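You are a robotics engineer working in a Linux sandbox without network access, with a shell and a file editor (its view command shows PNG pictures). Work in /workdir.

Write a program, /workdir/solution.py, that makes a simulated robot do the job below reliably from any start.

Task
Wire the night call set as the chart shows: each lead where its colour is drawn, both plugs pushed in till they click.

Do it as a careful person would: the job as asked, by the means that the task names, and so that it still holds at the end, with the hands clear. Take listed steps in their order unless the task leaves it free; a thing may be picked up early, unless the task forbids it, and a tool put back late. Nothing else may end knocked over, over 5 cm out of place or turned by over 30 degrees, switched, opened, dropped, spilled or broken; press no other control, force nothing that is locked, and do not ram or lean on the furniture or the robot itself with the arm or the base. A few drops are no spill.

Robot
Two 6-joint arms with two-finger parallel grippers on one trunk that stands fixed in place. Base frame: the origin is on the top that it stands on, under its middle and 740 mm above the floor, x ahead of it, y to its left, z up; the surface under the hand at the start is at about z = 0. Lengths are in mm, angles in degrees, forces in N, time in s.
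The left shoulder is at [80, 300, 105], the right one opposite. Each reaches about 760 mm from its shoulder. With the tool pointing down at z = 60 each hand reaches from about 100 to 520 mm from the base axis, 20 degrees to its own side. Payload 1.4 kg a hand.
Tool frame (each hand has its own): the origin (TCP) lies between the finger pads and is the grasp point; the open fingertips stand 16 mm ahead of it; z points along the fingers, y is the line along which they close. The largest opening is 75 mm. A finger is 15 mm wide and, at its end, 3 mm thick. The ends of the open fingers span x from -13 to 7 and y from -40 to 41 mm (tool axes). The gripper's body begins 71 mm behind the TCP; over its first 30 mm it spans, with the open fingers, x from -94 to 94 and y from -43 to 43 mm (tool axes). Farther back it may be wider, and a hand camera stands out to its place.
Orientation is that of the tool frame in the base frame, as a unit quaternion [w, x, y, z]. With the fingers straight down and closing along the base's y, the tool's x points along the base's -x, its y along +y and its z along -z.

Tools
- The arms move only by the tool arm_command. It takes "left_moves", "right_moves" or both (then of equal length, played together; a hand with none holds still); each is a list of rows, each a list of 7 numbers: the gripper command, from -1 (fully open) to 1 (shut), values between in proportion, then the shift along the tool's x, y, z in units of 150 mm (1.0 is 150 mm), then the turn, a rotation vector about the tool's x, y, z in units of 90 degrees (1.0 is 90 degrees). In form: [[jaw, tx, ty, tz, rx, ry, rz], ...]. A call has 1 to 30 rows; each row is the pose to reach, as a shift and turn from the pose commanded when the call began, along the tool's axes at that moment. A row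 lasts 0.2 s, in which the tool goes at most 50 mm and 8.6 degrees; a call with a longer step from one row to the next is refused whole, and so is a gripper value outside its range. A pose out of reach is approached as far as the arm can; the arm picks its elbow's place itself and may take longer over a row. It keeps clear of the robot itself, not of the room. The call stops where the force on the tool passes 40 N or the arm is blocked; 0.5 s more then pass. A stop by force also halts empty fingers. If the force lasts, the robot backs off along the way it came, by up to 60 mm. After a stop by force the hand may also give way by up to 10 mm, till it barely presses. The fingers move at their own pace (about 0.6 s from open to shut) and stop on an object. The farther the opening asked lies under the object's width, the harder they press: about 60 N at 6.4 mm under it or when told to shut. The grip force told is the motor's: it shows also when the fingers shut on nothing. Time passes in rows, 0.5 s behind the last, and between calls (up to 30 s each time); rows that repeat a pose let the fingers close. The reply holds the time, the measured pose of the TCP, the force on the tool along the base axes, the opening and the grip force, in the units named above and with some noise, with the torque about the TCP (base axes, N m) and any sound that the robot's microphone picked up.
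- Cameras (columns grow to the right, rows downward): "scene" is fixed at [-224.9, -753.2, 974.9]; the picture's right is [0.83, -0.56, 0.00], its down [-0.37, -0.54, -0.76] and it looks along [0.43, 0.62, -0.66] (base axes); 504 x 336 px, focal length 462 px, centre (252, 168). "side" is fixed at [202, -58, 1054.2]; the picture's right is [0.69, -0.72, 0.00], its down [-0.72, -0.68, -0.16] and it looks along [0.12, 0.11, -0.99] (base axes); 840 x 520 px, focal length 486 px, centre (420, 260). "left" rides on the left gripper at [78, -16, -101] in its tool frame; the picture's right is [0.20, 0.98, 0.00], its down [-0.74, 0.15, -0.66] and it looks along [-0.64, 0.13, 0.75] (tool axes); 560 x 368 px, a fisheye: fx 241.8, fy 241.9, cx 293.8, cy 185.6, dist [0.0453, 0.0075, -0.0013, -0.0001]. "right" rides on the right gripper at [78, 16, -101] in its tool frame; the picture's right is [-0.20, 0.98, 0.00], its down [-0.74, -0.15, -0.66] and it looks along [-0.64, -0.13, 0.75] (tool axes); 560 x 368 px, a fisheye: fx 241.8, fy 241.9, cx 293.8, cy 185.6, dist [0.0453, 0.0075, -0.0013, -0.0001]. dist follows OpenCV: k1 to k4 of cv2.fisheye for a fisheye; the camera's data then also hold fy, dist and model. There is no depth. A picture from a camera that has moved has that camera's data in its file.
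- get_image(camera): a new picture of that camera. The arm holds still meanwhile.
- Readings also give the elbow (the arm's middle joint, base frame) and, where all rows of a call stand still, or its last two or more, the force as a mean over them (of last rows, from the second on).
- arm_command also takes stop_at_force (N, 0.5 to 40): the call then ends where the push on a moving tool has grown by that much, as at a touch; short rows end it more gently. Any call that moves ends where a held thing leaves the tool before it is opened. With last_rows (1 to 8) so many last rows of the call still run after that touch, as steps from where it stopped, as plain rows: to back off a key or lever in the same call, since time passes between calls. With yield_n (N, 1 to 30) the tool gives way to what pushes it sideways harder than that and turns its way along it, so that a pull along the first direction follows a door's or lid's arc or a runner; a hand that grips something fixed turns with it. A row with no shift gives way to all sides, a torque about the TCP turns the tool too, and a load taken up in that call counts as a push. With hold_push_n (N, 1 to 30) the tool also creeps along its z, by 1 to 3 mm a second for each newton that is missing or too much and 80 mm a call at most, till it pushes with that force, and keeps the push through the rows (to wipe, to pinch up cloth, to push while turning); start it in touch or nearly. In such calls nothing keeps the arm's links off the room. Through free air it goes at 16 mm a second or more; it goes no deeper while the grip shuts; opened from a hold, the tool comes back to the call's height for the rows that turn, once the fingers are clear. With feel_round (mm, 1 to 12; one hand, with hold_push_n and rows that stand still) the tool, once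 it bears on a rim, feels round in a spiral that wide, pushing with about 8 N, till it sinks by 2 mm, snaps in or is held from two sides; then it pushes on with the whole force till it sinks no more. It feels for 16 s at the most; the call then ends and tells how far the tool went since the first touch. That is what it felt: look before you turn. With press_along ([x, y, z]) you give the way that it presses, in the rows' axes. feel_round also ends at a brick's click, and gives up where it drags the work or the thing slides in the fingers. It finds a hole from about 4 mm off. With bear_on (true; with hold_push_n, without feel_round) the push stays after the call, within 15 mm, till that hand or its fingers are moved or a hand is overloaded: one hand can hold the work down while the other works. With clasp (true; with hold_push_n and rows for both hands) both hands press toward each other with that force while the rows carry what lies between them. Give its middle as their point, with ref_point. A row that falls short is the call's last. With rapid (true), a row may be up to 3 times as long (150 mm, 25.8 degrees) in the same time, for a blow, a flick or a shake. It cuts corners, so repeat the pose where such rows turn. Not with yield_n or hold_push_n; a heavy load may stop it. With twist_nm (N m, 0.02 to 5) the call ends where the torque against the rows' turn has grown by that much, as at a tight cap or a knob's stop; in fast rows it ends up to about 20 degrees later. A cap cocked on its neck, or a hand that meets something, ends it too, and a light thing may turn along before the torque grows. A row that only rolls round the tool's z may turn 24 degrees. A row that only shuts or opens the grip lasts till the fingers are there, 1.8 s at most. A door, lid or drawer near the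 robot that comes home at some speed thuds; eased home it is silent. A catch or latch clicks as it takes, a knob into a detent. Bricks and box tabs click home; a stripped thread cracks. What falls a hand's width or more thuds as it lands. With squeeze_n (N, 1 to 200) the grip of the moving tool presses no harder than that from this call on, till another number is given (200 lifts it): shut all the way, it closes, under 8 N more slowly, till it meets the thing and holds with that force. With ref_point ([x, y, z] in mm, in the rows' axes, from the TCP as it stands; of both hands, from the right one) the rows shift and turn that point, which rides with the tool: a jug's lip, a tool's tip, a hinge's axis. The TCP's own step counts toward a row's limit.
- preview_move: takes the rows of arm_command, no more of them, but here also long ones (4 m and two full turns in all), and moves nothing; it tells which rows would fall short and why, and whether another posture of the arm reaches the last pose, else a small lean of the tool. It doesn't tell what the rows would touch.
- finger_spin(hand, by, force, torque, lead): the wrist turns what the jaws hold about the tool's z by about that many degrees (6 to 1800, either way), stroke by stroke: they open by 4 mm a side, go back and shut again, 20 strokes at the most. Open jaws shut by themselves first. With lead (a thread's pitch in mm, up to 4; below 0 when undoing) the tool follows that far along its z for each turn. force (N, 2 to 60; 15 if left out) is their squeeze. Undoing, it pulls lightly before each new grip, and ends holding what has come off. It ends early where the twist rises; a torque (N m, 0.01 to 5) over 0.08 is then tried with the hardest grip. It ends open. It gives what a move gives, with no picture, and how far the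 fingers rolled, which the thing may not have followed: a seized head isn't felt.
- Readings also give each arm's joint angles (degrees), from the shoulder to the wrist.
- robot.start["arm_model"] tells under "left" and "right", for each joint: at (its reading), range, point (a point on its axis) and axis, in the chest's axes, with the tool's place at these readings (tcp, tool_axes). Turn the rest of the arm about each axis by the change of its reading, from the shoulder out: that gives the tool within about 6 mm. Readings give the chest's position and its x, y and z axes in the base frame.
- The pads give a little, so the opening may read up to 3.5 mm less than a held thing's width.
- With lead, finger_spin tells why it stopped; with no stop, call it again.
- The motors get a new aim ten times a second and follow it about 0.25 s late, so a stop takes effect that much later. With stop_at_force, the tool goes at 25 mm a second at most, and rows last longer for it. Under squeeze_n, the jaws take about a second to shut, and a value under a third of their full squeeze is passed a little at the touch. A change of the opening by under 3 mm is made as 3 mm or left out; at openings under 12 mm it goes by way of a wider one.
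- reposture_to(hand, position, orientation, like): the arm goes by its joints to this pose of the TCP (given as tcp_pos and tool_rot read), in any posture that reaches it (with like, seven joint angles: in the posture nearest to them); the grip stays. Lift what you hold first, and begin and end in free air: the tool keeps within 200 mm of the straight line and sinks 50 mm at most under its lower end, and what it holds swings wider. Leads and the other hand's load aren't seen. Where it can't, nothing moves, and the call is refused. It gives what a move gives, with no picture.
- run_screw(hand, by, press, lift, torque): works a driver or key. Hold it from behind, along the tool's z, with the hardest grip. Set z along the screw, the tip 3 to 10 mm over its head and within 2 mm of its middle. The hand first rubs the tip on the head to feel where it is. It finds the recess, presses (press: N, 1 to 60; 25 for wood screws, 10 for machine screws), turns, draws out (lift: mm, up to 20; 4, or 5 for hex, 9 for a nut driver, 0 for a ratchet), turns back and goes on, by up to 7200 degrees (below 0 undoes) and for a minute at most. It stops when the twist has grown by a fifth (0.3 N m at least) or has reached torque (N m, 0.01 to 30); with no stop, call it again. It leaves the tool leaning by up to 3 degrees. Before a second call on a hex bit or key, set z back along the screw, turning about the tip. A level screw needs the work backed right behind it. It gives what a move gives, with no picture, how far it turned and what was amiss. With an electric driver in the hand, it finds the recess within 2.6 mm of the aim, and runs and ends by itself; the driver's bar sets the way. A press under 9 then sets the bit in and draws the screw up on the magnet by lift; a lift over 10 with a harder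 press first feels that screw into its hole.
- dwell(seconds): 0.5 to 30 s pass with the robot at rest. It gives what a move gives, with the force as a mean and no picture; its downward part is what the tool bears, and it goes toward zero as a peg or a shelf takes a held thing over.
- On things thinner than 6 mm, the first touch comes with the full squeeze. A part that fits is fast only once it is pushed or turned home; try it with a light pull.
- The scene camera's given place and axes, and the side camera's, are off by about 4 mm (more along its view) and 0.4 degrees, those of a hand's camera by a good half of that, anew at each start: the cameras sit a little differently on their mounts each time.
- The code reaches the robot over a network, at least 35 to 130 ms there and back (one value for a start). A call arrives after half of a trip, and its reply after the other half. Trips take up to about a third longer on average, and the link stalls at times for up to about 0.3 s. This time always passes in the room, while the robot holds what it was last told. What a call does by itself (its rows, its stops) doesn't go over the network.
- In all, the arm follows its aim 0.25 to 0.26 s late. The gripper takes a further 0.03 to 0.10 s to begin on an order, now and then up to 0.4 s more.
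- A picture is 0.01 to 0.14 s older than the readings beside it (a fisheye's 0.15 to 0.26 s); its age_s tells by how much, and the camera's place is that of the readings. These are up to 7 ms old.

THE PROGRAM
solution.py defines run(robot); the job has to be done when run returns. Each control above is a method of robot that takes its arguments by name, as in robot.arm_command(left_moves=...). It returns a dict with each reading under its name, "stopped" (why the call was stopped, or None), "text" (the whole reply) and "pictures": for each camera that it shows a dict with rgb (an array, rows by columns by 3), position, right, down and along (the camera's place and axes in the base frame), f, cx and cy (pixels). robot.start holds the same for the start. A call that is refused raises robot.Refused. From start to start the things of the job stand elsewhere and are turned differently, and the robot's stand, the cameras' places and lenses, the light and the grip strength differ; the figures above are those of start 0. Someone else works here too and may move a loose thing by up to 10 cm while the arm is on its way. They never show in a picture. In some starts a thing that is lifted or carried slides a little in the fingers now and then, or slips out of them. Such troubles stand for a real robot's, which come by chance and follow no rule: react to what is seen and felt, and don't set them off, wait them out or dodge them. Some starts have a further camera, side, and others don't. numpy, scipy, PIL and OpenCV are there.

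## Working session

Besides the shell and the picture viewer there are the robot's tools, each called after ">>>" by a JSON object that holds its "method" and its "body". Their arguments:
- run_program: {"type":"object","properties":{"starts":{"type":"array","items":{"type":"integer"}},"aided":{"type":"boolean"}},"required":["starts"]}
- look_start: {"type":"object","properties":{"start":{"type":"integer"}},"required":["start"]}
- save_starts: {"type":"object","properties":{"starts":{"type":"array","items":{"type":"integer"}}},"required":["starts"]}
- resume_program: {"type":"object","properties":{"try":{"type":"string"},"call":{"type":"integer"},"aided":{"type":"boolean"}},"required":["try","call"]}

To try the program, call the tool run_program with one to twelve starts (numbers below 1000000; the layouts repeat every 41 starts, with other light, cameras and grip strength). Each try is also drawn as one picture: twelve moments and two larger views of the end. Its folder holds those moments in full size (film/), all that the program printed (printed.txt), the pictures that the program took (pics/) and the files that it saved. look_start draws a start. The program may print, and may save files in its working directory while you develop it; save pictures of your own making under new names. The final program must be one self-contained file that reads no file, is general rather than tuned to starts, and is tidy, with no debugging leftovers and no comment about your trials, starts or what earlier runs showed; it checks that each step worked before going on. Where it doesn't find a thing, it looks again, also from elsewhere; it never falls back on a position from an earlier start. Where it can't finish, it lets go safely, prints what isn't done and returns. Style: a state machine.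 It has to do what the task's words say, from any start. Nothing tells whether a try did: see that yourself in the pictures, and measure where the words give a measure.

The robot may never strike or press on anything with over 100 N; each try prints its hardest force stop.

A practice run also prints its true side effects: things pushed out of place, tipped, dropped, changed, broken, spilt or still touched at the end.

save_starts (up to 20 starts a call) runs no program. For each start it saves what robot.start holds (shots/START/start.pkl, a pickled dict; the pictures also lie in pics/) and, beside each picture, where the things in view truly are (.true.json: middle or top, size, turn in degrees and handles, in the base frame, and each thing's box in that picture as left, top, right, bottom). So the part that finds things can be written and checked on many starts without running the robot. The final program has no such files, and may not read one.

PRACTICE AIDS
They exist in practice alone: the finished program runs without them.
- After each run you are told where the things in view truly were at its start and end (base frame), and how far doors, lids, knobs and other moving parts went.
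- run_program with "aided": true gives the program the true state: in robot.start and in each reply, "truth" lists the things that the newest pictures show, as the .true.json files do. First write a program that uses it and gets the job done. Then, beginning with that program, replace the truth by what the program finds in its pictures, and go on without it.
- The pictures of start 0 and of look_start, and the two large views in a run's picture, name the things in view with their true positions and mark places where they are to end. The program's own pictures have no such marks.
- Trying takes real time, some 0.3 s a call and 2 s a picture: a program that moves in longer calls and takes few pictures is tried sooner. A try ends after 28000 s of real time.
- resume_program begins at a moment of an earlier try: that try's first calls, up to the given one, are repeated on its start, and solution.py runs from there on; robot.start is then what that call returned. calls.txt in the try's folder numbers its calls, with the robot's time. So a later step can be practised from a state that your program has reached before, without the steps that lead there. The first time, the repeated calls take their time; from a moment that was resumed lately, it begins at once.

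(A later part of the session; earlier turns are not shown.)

>>> {"method": "run_program", "body": {"starts": [94,86,91,99,104,117], "aided": true}}

```text
start 94: the program ran to its end; ended at 1017 s after 733 calls; force stops 0; side effects: none; picture: runs/032_start94/film.png
truly, at the start (base frame, mm): black lead middle [301.0, 96.0, 2.0]; black plug middle [414.0, 129.0, 6.0], turned -91.0 degrees; black plug middle [413.0, 61.0, 6.0], turned -91.0 degrees; blue lead middle [245.0, -66.0, 4.0]; blue plug middle [384.0, -44.0, 7.0], turned -89.0 degrees; blue plug middle [349.0, -113.0, 8.0], turned -90.0 degrees; red lead middle [237.0, 244.0, 3.0]; red plug middle [361.0, 218.0, 8.0], turned -116.0 degrees; red plug middle [332.0, 157.0, 8.0], turned -118.0 degrees; green lead middle [289.0, 311.0, 4.0]; green plug middle [384.0, 387.0, 6.0], turned -64.0 degrees; green plug middle [405.0, 324.0, 6.0], turned -69.0 degrees; yellow lead middle [201.0, -135.0, 3.0]; yellow plug middle [303.0, -161.0, 7.0], turned -130.0 degrees; yellow plug middle [299.0, -221.0, 6.0], turned -118.0 degrees
truly, at the end (base frame, mm): black lead middle [366.0, 243.0, 26.0]; black plug middle [460.0, 365.0, 42.0], turned -89.0 degrees; black plug middle [460.0, 124.0, 42.0], turned -91.0 degrees; blue lead middle [351.0, 205.0, 21.0]; blue plug middle [470.0, 260.0, 42.0], turned -90.0 degrees; blue plug middle [470.0, 168.0, 42.0], turned -90.0 degrees; red lead middle [351.0, -10.0, 23.0]; red plug middle [470.0, -55.0, 42.0], turned 90.0 degrees; red plug middle [470.0, 36.0, 42.0], turned 90.0 degrees; green lead middle [362.0, -29.0, 25.0]; green plug middle [462.0, 80.0, 42.0], turned -89.0 degrees; green plug middle [462.0, -139.0, 42.0], turned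 -90.0 degrees; yellow lead middle [350.0, -222.0, 27.0]; yellow plug middle [462.0, -265.0, 42.0], turned 89.0 degrees; yellow plug middle [462.0, -181.0, 42.0], turned 90.0 degrees
All five leads are wired as the chart shows.
FILLED [0, 1, 2, 3, 4, 5, 6, 7, 8, 9] troubles 0 rounds 16

start 86: the program ran to its end; ended at 999 s after 725 calls; force stops 0; side effects: none; picture: runs/032_start86/film.png
truly, at the start (base frame, mm): black lead middle [209.0, -23.0, 5.0]; black plug middle [325.0, -7.0, 6.0], turned -101.0 degrees; black plug middle [311.0, -74.0, 6.0], turned -101.0 degrees; blue lead middle [108.0, -114.0, 3.0]; blue plug middle [221.0, -54.0, 8.0], turned -78.0 degrees; blue plug middle [235.0, -121.0, 8.0], turned -78.0 degrees; red lead middle [227.0, 74.0, 3.0]; red plug middle [330.0, 149.0, 8.0], turned -69.0 degrees; red plug middle [355.0, 86.0, 8.0], turned -69.0 degrees; green lead middle [210.0, 309.0, 2.0]; green plug middle [330.0, 299.0, 6.0], turned -112.0 degrees; green plug middle [305.0, 235.0, 6.0], turned -112.0 degrees; yellow lead middle [245.0, -283.0, 2.0]; yellow plug middle [365.0, -289.0, 6.0], turned -109.0 degrees; yellow plug middle [343.0, -353.0, 6.0], turned -109.0 degrees
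truly, at the end (base frame, mm): black lead middle [315.0, 142.0, 27.0]; black plug middle [410.0, 265.0, 42.0], turned -89.0 degrees; black plug middle [410.0, 24.0, 42.0], turned -90.0 degrees; blue lead middle [300.0, 114.0, 20.0]; blue plug middle [420.0, 160.0, 42.0], turned -90.0 degrees; blue plug middle [420.0, 68.0, 42.0], turned -90.0 degrees; red lead middle [307.0, -118.0, 35.0]; red plug middle [420.0, -64.0, 42.0], turned -90.0 degrees; red plug middle [420.0, -155.0, 42.0], turned -90.0 degrees; green lead middle [309.0, -132.0, 42.0]; green plug middle [412.0, -20.0, 42.0], turned -89.0 degrees; green plug middle [412.0, -239.0, 42.0], turned -91.0 degrees; yellow lead middle [299.0, -322.0, 23.0]; yellow plug middle [412.0, -281.0, 42.0], turned -90.0 degrees; yellow plug middle [412.0, -365.0, 42.0], turned -90.0 degrees
All five leads are wired as the chart shows.
FILLED [0, 1, 2, 3, 4, 5, 6, 7, 8, 9] troubles 0 rounds 16

start 91: the program ran to its end; ended at 987 s after 733 calls; force stops 0; side effects: none; picture: runs/032_start91/film.png
truly, at the start (base frame, mm): black lead middle [227.0, 106.0, 2.0]; black plug middle [337.0, 146.0, 6.0], turned -87.0 degrees; black plug middle [341.0, 78.0, 6.0], turned -87.0 degrees; blue lead middle [292.0, -64.0, 3.0]; blue plug middle [391.0, 14.0, 8.0], turned -64.0 degrees; blue plug middle [420.0, -47.0, 8.0], turned -64.0 degrees; red lead middle [216.0, 250.0, 3.0]; red plug middle [340.0, 280.0, 8.0], turned -92.0 degrees; red plug middle [338.0, 212.0, 8.0], turned -92.0 degrees; green lead middle [275.0, 373.0, 2.0]; green plug middle [377.0, 436.0, 6.0], turned -75.0 degrees; green plug middle [394.0, 370.0, 6.0], turned -75.0 degrees; yellow lead middle [226.0, -163.0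, 2.0]; yellow plug middle [329.0, -101.0, 6.0], turned -76.0 degrees; yellow plug middle [346.0, -167.0, 6.0], turned -76.0 degrees
truly, at the end (base frame, mm): black lead middle [365.0, 292.0, 27.0]; black plug middle [460.0, 415.0, 42.0], turned -89.0 degrees; black plug middle [460.0, 174.0, 43.0], turned -91.0 degrees; blue lead middle [350.0, 265.0, 22.0]; blue plug middle [470.0, 310.0, 42.0], turned -90.0 degrees; blue plug middle [470.0, 218.0, 42.0], turned -90.0 degrees; red lead middle [350.0, 41.0, 20.0]; red plug middle [470.0, 86.0, 42.0], turned -90.0 degrees; red plug middle [470.0, -5.0, 42.0], turned -90.0 degrees; green lead middle [361.0, 21.0, 25.0]; green plug middle [462.0, 130.0, 42.0], turned -90.0 degrees; green plug middle [462.0, -89.0, 42.0], turned -90.0 degrees; yellow lead middle [349.0, -170.0, 24.0]; yellow plug middle [462.0, -131.0, 42.0], turned -91.0 degrees; yellow plug middle [462.0, -215.0, 42.0], turned -90.0 degrees
All five leads are wired as the chart shows.
FILLED [0, 1, 2, 3, 4, 5, 6, 7, 8, 9] troubles 0 rounds 16

start 99: the program ran to its end; ended at 972 s after 716 calls; force stops 1, the hardest at 40 N; side effects: none; picture: runs/032_start99/film.png
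truly, at the start (base frame, mm): black lead middle [306.0, -105.0, 2.0]; black plug middle [413.0, -60.0, 6.0], turned -86.0 degrees; black plug middle [424.0, -128.0, 6.0], turned -84.0 degrees; blue lead middle [185.0, -99.0, 3.0]; blue plug middle [313.0, -95.0, 8.0], turned -103.0 degrees; blue plug middle [294.0, -166.0, 8.0], turned -106.0 degrees; red lead middle [241.0, 90.0, 3.0]; red plug middle [356.0, 146.0, 8.0], turned -79.0 degrees; red plug middle [369.0, 79.0, 8.0], turned -79.0 degrees; green lead middle [300.0, 261.0, 2.0]; green plug middle [420.0, 264.0, 6.0], turned -105.0 degrees; green plug middle [402.0, 198.0, 6.0], turned -105.0 degrees; yellow lead middle [274.0, -210.0, 2.0]; yellow plug middle [394.0, -232.0, 6.0], turned -119.0 degrees; yellow plug middle [360.0, -292.0, 6.0], turned -119.0 degrees
truly, at the end (base frame, mm): black lead middle [365.0, 193.0, 27.0]; black plug middle [460.0, 315.0, 42.0], turned -89.0 degrees; black plug middle [460.0, 74.0, 43.0], turned -91.0 degrees; blue lead middle [350.0, 163.0, 21.0]; blue plug middle [470.0, 210.0, 42.0], turned -90.0 degrees; blue plug middle [470.0, 118.0, 42.0], turned -90.0 degrees; red lead middle [358.0, -66.0, 36.0]; red plug middle [470.0, -14.0, 42.0], turned -90.0 degrees; red plug middle [470.0, -105.0, 42.0], turned -90.0 degrees; green lead middle [361.0, -86.0, 42.0]; green plug middle [462.0, 30.0, 42.0], turned -90.0 degrees; green plug middle [462.0, -189.0, 42.0], turned -90.0 degrees; yellow lead middle [350.0, -277.0, 24.0]; yellow plug middle [462.0, -231.0, 42.0], turned -90.0 degrees; yellow plug middle [462.0, -315.0, 42.0], turned -90.0 degrees
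trouble in set_down: the left hand is held back
All five leads are wired as the chart shows.
FILLED [0, 1, 2, 3, 4, 5, 6, 7, 8, 9] troubles 1 rounds 15

start 104: the program ran to its end; ended at 985 s after 691 calls; force stops 0; side effects: none; picture: runs/032_start104/film.png
truly, at the start (base frame, mm): black lead middle [205.0, 120.0, 4.0]; black plug middle [323.0, 128.0, 6.0], turned -102.0 degrees; black plug middle [307.0, 61.0, 6.0], turned -104.0 degrees; blue lead middle [217.0, -69.0, 3.0]; blue plug middle [336.0, -22.0, 8.0], turned -84.0 degrees; blue plug middle [343.0, -90.0, 8.0], turned -84.0 degrees; red lead middle [277.0, 145.0, 3.0]; red plug middle [396.0, 192.0, 8.0], turned -84.0 degrees; red plug middle [403.0, 124.0, 8.0], turned -84.0 degrees; green lead middle [243.0, 350.0, 2.0]; green plug middle [356.0, 389.0, 6.0], turned -87.0 degrees; green plug middle [359.0, 321.0, 6.0], turned -87.0 degrees; yellow lead middle [293.0, -210.0, 2.0]; yellow plug middle [406.0, -250.0, 6.0], turned -126.0 degrees; yellow plug middle [366.0, -305.0, 6.0], turned -126.0 degrees
truly, at the end (base frame, mm): black lead middle [366.0, 242.0, 28.0]; black plug middle [460.0, 365.0, 43.0], turned -88.0 degrees; black plug middle [460.0, 125.0, 42.0], turned -91.0 degrees; blue lead middle [350.0, 211.0, 22.0]; blue plug middle [470.0, 260.0, 42.0], turned -90.0 degrees; blue plug middle [470.0, 168.0, 42.0], turned -90.0 degrees; red lead middle [356.0, -22.0, 29.0]; red plug middle [470.0, 36.0, 42.0], turned -90.0 degrees; red plug middle [469.0, -55.0, 42.0], turned -90.0 degrees; green lead middle [360.0, -34.0, 42.0]; green plug middle [461.0, 80.0, 42.0], turned -89.0 degrees; green plug middle [462.0, -139.0, 42.0], turned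 -90.0 degrees; yellow lead middle [349.0, -219.0, 25.0]; yellow plug middle [462.0, -181.0, 42.0], turned -92.0 degrees; yellow plug middle [462.0, -265.0, 42.0], turned -90.0 degrees
All five leads are wired as the chart shows.
FILLED [0, 1, 2, 3, 4, 5, 6, 7, 8, 9] troubles 0 rounds 15

start 117: the program ran to its end; ended at 920 s after 691 calls; force stops 0; side effects: none; picture: runs/032_start117/film.png
truly, at the start (base frame, mm): black lead middle [313.0, 155.0, 2.0]; black plug middle [430.0, 149.0, 6.0], turned -110.0 degrees; black plug middle [408.0, 85.0, 6.0], turned -110.0 degrees; blue lead middle [289.0, -111.0, 3.0]; blue plug middle [385.0, -28.0, 8.0], turned -65.0 degrees; blue plug middle [415.0, -89.0, 8.0], turned -65.0 degrees; red lead middle [230.0, 239.0, 4.0]; red plug middle [355.0, 212.0, 8.0], turned -118.0 degrees; red plug middle [323.0, 151.0, 8.0], turned -118.0 degrees; green lead middle [296.0, 372.0, 2.0]; green plug middle [416.0, 381.0, 6.0], turned -102.0 degrees; green plug middle [401.0, 315.0, 6.0], turned -102.0 degrees; yellow lead middle [218.0, -224.0, 2.0]; yellow plug middle [335.0, -197.0, 6.0], turned -93.0 degrees; yellow plug middle [331.0, -265.0, 6.0], turned -93.0 degrees
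truly, at the end (base frame, mm): black lead middle [365.0, 243.0, 27.0]; black plug middle [460.0, 365.0, 42.0], turned -89.0 degrees; black plug middle [459.0, 124.0, 42.0], turned -91.0 degrees; blue lead middle [350.0, 211.0, 21.0]; blue plug middle [470.0, 260.0, 42.0], turned -90.0 degrees; blue plug middle [470.0, 168.0, 42.0], turned -90.0 degrees; red lead middle [350.0, -9.0, 20.0]; red plug middle [470.0, 36.0, 42.0], turned -90.0 degrees; red plug middle [470.0, -55.0, 42.0], turned -90.0 degrees; green lead middle [361.0, -27.0, 25.0]; green plug middle [462.0, 80.0, 42.0], turned -90.0 degrees; green plug middle [462.0, -139.0, 42.0], turned -90.0 degrees; yellow lead middle [349.0, -222.0, 24.0]; yellow plug middle [462.0, -181.0, 42.0], turned -90.0 degrees; yellow plug middle [462.0, -265.0, 42.0], turned -90.0 degrees
All five leads are wired as the chart shows.
FILLED [0, 1, 2, 3, 4, 5, 6, 7, 8, 9] troubles 0 rounds 15
```

```bash
cd /workdir/dev; grep -n -B14 -A14 '!!' /workdir/runs/032_start99/trace.txt | cut -c1-260; cat tl.py; cat sh.py; cat m4.py
```

```text
159-#388 t551 cpu0.0 enter: 
160-     lean 17.5 10 -> 19.2 askew [ 0.  -0.3 -0.2] e 8.7 Fx -13 
161-     lean 24.2 10 -> 20.4 askew [-0.   0.8  0.2] e 10.0 Fx -17 
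162-     lean 25.4 13 -> 20.8 askew [-0.   0.6  0.2] e 13.7 Fx -16 
163-     lean 25.8 16 -> 29.0 askew [ 0.  -0.3 -0.3] e 16.2 Fx -9 
164-     lean 31.0 16 -> 30.3 askew [ 0.  -0.4 -0.1] e 15.6 Fx -18 CLICK
165-     lean 31.0 16 -> 31.0 askew [ 0.  -0.5 -0.1] e 15.1 Fx -19 CLICK
166-     lean 30.0 0 -> 30.6 askew [ 0.  -0.1  0.4] e 1.0 Fx 1 CLICK
167-#393 t561 cpu0.1 press: 
168-#401 t564 cpu0.0 release: 
169-#403 t579 cpu3.6 survey: gre(-132,472,19 f0.99) gre(-113,431,21 f0.98) yel(-117,-290,-29 f0.97) yel(-84,-230,-29 f0.97) marks [8, 20, 15, 14, 18, 8, 10, 9, 12, 9]
170-#418 t579 cpu1.2 choose: right yellow(-117,-290,-30) behind 0 turned 0 skew 0 way 0 -> (-90,-349,0) other (-90,-281,0)
171-#418 t585 cpu0.4 approach: [-116.4 -290.5] yaw -28.3 fit 0.98 way 0 under {}
172-#420 t590 cpu0.1 reach_down: 
173:     !! stopped in row 2 (right hand): the force on the tool passed its limit at 40 N (the readings are from after the stop); the commanded pose is now the measured one
174-#424 t593 cpu0.1 grip: held [ 0.5  0.  -1.1  0.  -0.   0. ] w 10.7 roll None sag [ 0.  -0.1 -0.2  0.1  0.1 -0. ]
175-#428 t605 cpu0.1 lift: 
176-#436 t612 cpu0.1 set_down: 
177-#438 t618 cpu0.0 lay_down: 
178-#443 t620 cpu0.0 release: 
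179-#445 t636 cpu3.6 survey: gre(-132,472,20 f0.99) gre(-113,431,20 f0.98) yel(-141,-288,0 f0.98) yel(-92,-350,4 f0.98) marks [9, 19, 17, 15, 15, 9, 10, 8, 12, 10]
180-#460 t636 cpu1.0 choose: left green(-132,472,20) behind 0 turned 0 skew 0 way 0 -> SOCKET 4 other (-110,-189,0)
181-#460 t641 cpu0.4 approach: [-132.3  471.7] yaw 19.4 fit 0.98 way 0 under {}
182-#462 t646 cpu0.1 reach_down: 
183-#466 t648 cpu0.1 grip: held [ 3.1  0.  -1.9  0.   0.4  0. ] w 10.7 roll -30 sag [-0.3  0.3  0.  -1.  -0.4 -0.5]
184-#468 t659 cpu0.1 lift: 
185-#476 t666 cpu0.5 set_down: 
186-trouble in set_down: the left hand is held back
187-#479 t668 cpu0.0 recover: 
import sys
from off import *
def surveys(L):
    ns=sorted(L['snaps']); out={n:[] for n in ns}
    for v,m,r in views(L,['survey']):
        out[max(n for n in ns if n<m['n'])].append(v)
    return out
def mosaic(V, s=0.56, x0=20, x1=-380, y0=690, y1=-420, z=4):
    xs,ys=np.arange(x0,x1,-1/s),np.arange(y0,y1,-1/s)
    P=np.stack(np.broadcast_arrays(xs[:,None],ys[None],float(z)),-1); best=np.full(P.shape[:2],np.inf); im=np.zeros(P.shape,np.float32)
    for v in V:
        px=v.pixels(P); d=np.where(v.sample(v.free,px)>.9,np.linalg.norm(P-v.camera[:3,3],axis=-1),np.inf)
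        g=170/np.median(v.rgb[v.free>0][:,0]); k=d<best; im[k]=v.sample(v.rgb,px)[k]*g; best=np.minimum(best,d)
    return np.ascontiguousarray(np.clip(im[...,::-1],0,255).astype(np.uint8))
if __name__=='__main__':
    L=load(sys.argv[1]); S=surveys(L); sel=[int(a) for a in sys.argv[2:]]
    sheet([text(mosaic(V),'#%d'%n) for n,V in S.items() if V and (not sel or sel[0]<=n<=sel[1])],3)
import sys
from off import *
L=load(sys.argv[1]); ns=[int(a) for a in sys.argv[2:]]
sheet([text(flip(bgr(v,1.15)),'#%d %s'%(m['n'],m['state'])) for v,m,r in views(L) if m['n'] in ns],3)
# ---------------------------------------------------------------------------------------------------- moving

CAMERA_REAR = (96, 0, -101)
TILT = 34


class Rig:
    """Moves the arms in the set's frame and takes their pictures.

    The joints are soft and stick: a joint that turns trails its aim by its friction, around a sag that depends on
    the posture and is learnt from the readings.  A push bends each joint by its torque, and the links by a little
    more that the motors don't read.  All this is added to the aim.
    """
    FRICTION = np.array([0.3, 0.6, 0.75, 0.5, 0.45, 0.35])
    STIFFNESS = np.array([80.0, 80, 80, 10, 10, 10])
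    FLEX = np.array([0.0018, 0.0018, 0.0018, 0, 0, 0])
    ROW_UNITS = np.array([150, 150, 150, 90, 90, 90])

    def __init__(self, robot):
        self.robot, self.reading = robot, robot.start
        self.chains = {hand: Chain(robot.start, hand) for hand in HANDS}
        self.calibration = Calibration(robot.start, self.chains)
        self.angles = {hand: self.chains[hand].home.copy() for hand in HANDS}
        self.aim = {hand: self.chains[hand].home.copy() for hand in HANDS}
        self.sag = {hand: np.zeros(6) for hand in HANDS}
        self.jaw = {hand: 75.0 for hand in HANDS}
        self.clicked = False

    def take(self, reading):
        """Keep a reply: the joints' angles, made finer by the tool's pose, and whether a plug was heard to click."""
        self.reading = reading
        heard = " ".join(line for line in reading["text"].splitlines() if line.startswith("heard"))
        self.clicked = (self.clicked or "snap" in heard or "click" in heard) and "pop" not in heard
        for hand, chain in self.chains.items():
            w, x, y, z = reading[hand + "_tool_rot"]
            tool = pose(Rotation.from_quat([x, y, z, w]).as_matrix(), reading[hand + "_tcp_pos"])
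            joints = np.array(reading[hand + "_joint angles"])[Chain.JOINTS]
            solved = chain.solve(tool, joints)
            self.angles[hand] = joints if solved is None else solved

    def tool(self, hand):
        return self.calibration.tool(hand, self.angles[hand])

    def shoulder(self, hand):
        return apply(inverse(self.calibration.set_pose()), self.chains[hand].points[0])

    def on_foot(self, point):
        """Whether a point lies on one of the dark plates that the arms stand on."""
        return any(np.all(np.abs(point - self.shoulder(hand))[:2] < [50, 115]) for hand in HANDS)

    def opening(self, hand):
        return self.reading[hand + "_grip_width"]

    def reach(self, hand, goal, spare=5):
        """The readings at a pose; None if a joint has fewer degrees to spare, or the camera would meet the robot."""
        chain = self.chains[hand]
        in_base = self.calibration.set_pose() @ goal
        rear = apply(in_base, CAMERA_REAR)
        ahead, beside, _ = rear - chain.points[0]
        if rear[2] < 150 and (np.hypot(ahead / 80, beside / 145) < 1 or ahead < -25 or np.hypot(*rear[:2]) < 75):
            return None
        swing = np.degrees(np.arctan2(*(in_base[:2, 3] - chain.points[0, :2])[::-1]))
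        roll = np.clip(wrapped(yaw_of(in_base) + 180 - swing), -110, 110)
        seed = np.array([swing * chain.axes[0, 2], 15, 110, 35, 90, roll * chain.axes[5, 2]])
        angles = self.calibration.angles_for(hand, goal, seed)
        return angles if angles is not None and chain.margin(angles) > spare else None

    def aloft(self, hand, point, yaw):
        """A pose as near a point in the air as the arm gets.  With height it turns from yaw into the arm's line."""
        outward = (point - self.shoulder(hand)) * [1, 1, 0]
        radius = np.linalg.norm(outward)
        line = np.degrees(np.arctan2(outward[1], outward[0]))
        yaw = np.interp(point[2], [60, 240], [np.clip(yaw, line - 95, line + 95), line])
        for distance in np.arange(max(radius, 220), 200, -20):
            for tilt in range(TILT, 110, 4):
                tool = hand_pose(point + outward * (distance / radius - 1), yaw, tilt)
                if self.reach(hand, tool, 12) is not None:
                    return tool
        raise Trouble("the way is out of reach")

    def through_air(self, hand, points, yaw):
        """Poses along straight lines from the first point through the others."""
        return [self.aloft(hand, point, yaw) for first, last in zip(points, points[1:])
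                for point in np.linspace(first, last, 2 + int(np.linalg.norm(last - first) / 125))[1:]]

    def rest_aim(self, hand):
        """Make the arm's aim the pose that it reads, so that it presses on nothing and its aim is known."""
        self.aim[hand] = self.angles[hand]
        try:
            self.take(self.robot.reposture_to(hand=hand, position=self.reading[hand + "_tcp_pos"],
                                              orientation=self.reading[hand + "_tool_rot"],
                                              like=self.reading[hand + "_joint angles"]))
        except self.robot.Refused:
            pass

    def rows(self, hand, aims):
        """Rows through the aims, with more of them where a step would be too long."""
        chain, kept, previous = self.chains[hand], [], self.aim[hand]
        for aim in aims:
            aim = np.clip(aim, chain.limits[:, 0] + 1.5, chain.limits[:, 1] - 1.5)
            step = to_twist(inverse(chain.tool_at(previous)) @ chain.tool_at(aim))
            count = int(max(np.linalg.norm(step[:3]) / 46, np.linalg.norm(step[3:]) / 7.8)) + 1
            kept += list(np.linspace(previous, aim, count + 1)[1:])
            previous = aim
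        return kept

    def send(self, aims, rest=0):
        """Play the joint aims (a list for each hand), with rest rows at the end."""
        aims = {hand: self.rows(hand, path) for hand, path in aims.items()}
        count = max(len(path) for path in aims.values()) + rest
        for first in range(0, count, 30):
            moves, last = {}, {}
            for hand, path in aims.items():
                part = (path + [path[-1]] * count)[first:min(first + 30, count)]
                origin = inverse(self.chains[hand].tool_at(self.aim[hand]))
                steps = [to_twist(origin @ self.chains[hand].tool_at(angles)) / self.ROW_UNITS for angles in part]
                moves[hand + "_moves"] = [[1 - 2 * self.jaw[hand] / 75, *map(float, step)] for step in steps]
                last[hand] = part[-1]
            try:
                self.take(self.robot.arm_command(**moves))
            except self.robot.Refused as refusal:
                raise Trouble(refusal)
            short = re.search(r"out of reach[^(\n]*\b%d\b.*" % len(part), self.reading["text"])
            stop = self.reading["stopped"] or short and short.group()
            if stop:
                for hand in aims:
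                    self.rest_aim(hand)
                raise Trouble(stop)
            self.aim.update(last)

    def plan(self, hand, goals, pace):
        """The readings along straight lines through the goals, at about pace mm a row."""
        angles, here, path = self.angles[hand], self.tool(hand), []
        for goal in goals:
            turn = np.linalg.norm(to_twist(inverse(here) @ goal)[3:])
            rows = int(max(distance_of(here, goal) / pace, turn / 6.5)) + 1
            shares = np.arange(1, rows + 1) / rows
            for share in np.r_[shares[:-1], 1 - 0.3 / rows, 1] if goal is goals[-1] else shares:
                angles = self.calibration.angles_for(hand, between(here, goal, share), angles)
                if angles is None or self.chains[hand].margin(angles) < -8:
                    raise Trouble("the way is out of reach")
                path.append(angles)
            here = goal
        return path

    def angles_at(self, hand, goal):
        return self.plan(hand, [goal], 1000)[-1]

    def aims_along(self, hand, path):
        """The aims that make the joints follow a path, and the way that each joint turns last."""
        way, previous, aims = np.zeros(6), self.angles[hand], []
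        lead = np.clip(self.aim[hand] - self.angles[hand] - self.sag[hand], -self.FRICTION, self.FRICTION)
        for angles in path:
            turning = np.abs(angles - previous) > 0.1
            way = np.where(turning, np.sign(angles - previous), way)
            previous = np.where(turning, angles, previous)
            lead = np.where(turning, 0.8 * way * self.FRICTION, lead)
            aims.append(angles + self.sag[hand] + lead)
        return aims, way

    def move(self, goals, pace=45, rest=0, learn=True):
        """Move each hand straight through its goals.  The sag can be learnt only from a hand that touches nothing."""
        plans = {hand: self.aims_along(hand, self.plan(hand, poses, pace)) for hand, poses in goals.items()}
        self.send({hand: aims for hand, (aims, _) in plans.items()}, rest)
        for hand, (_, way) in plans.items():
            self.check_arrival(hand, goals[hand][-1])
            if learn:
                lead = self.aim[hand] - self.angles[hand] - self.sag[hand]
                friction = np.where(way != 0, 0.8 * way * self.FRICTION, np.clip(lead, -self.FRICTION, self.FRICTION))
                self.sag[hand] = np.clip(self.sag[hand] + 0.5 * np.clip(lead - friction, -0.6, 0.6), -2.5, 2.5)

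    def check_arrival(self, hand, goal):
        if distance_of(self.tool(hand), goal) > 25 + goal[2, 3] / 25:
            self.rest_aim(hand)
            raise Trouble("the %s hand is held back" % hand)

    def haul(self, hand, goals, pace=30):
        """Move in short stretches, so that a cord that snags is noticed before it pulls hard."""
        for first, last in zip([self.tool(hand)] + goals, goals):
            for share in np.linspace(0, 1, 1 + int(np.ceil((distance_of(first, last) - 1) / 110)))[1:]:
                self.move({hand: [between(first, last, share)]}, pace, learn=60 < last[2, 3] < 150)

    def glide(self, hand, goals, pace=42):
        """Move so that a hanging lead doesn't swing: each change of speed is spread over a swing's six rows."""
        path = self.plan(hand, goals, pace)
        path = [self.angles[hand]] * 5 + path + path[-1:] * 4
        aims, _ = self.aims_along(hand, [np.mean(path[row:row + 6], axis=0) for row in range(len(path) - 4)])
        self.send({hand: aims})
        self.check_arrival(hand, goals[-1])

    def settle(self, hand, start, goal, trim):
        """Go from start to the nearby goal so that every joint arrives from one side, which ends repeatably."""
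        first, last = (self.angles_at(hand, place) + self.sag[hand] + trim for place in (start, goal))
        way = np.where(last - first < -0.15, -1, 1)
        lead = way * self.FRICTION
        self.send({hand: [first - lead, first - lead - 0.5 * way, first, first + lead]
                   + [first + (last - first) * share + lead for share in (0.4, 0.7, 0.9, 1)]})

    def torques(self, hand, angles, point, force):
        """The joints' torques while a point of the tool pushes along x."""
        levers = np.degrees(self.chains[hand].jacobian(angles + self.calibration.error(hand), point)[:3]) / 1000
        return levers.T @ self.calibration.set_pose()[:3, 0] * force

    def pushing(self, hand, goal, point, force):
        """The aim that keeps the tool at goal while a point of it pushes along x."""
        angles = self.angles_at(hand, goal)
        bend = self.torques(hand, angles, point, force) * (1 / self.STIFFNESS + self.FLEX)
        return angles + self.sag[hand] + np.degrees(bend)

    def ramp(self, hand, aim, rows, rest=0):
        """Change the aim evenly over some rows."""
        self.send({hand: np.linspace(self.aim[hand], aim, rows + 1)[1:]}, rest)

    def strongest(self, hand, point):
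        """The push along x, by a point of the tool, at which a joint gives way nearly as far as the arm allows."""
        return 24 / np.abs(np.degrees(self.torques(hand, self.angles[hand], point, 1) / self.STIFFNESS)).max()

    def bent_tool(self, hand, point, force):
        """Where the tool is while a point of it pushes along x."""
        angles = self.angles[hand]
        return self.calibration.tool(hand, angles - np.degrees(self.torques(hand, angles, point, force) * self.FLEX))

    def set_jaw(self, hand, opening):
        """Open or shut the fingers.  A stop halts them, so they are then told once more."""
        self.jaw[hand] = opening
        try:
            self.send({hand: [self.aim[hand]]}, rest=1)
        except Trouble:
            self.send({hand: [self.aim[hand]]}, rest=1)

    def look(self, hand, search=False, learn=True):
        """A picture with its pose.  Without learn it leaves the calibration alone, as for an arm bent by a push."""
        picture = self.robot.get_image(camera=hand)["pictures"][hand]
        tool = camera_pose(picture) @ inverse(self.calibration.nominal[hand])
        angles = self.chains[hand].solve(tool, self.angles[hand])
        view = View(picture, hand, self.angles[hand] if angles is None else angles, self.opening(hand))
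        (self.calibration if learn else copy.deepcopy(self.calibration)).locate(view, search)
        return view
```

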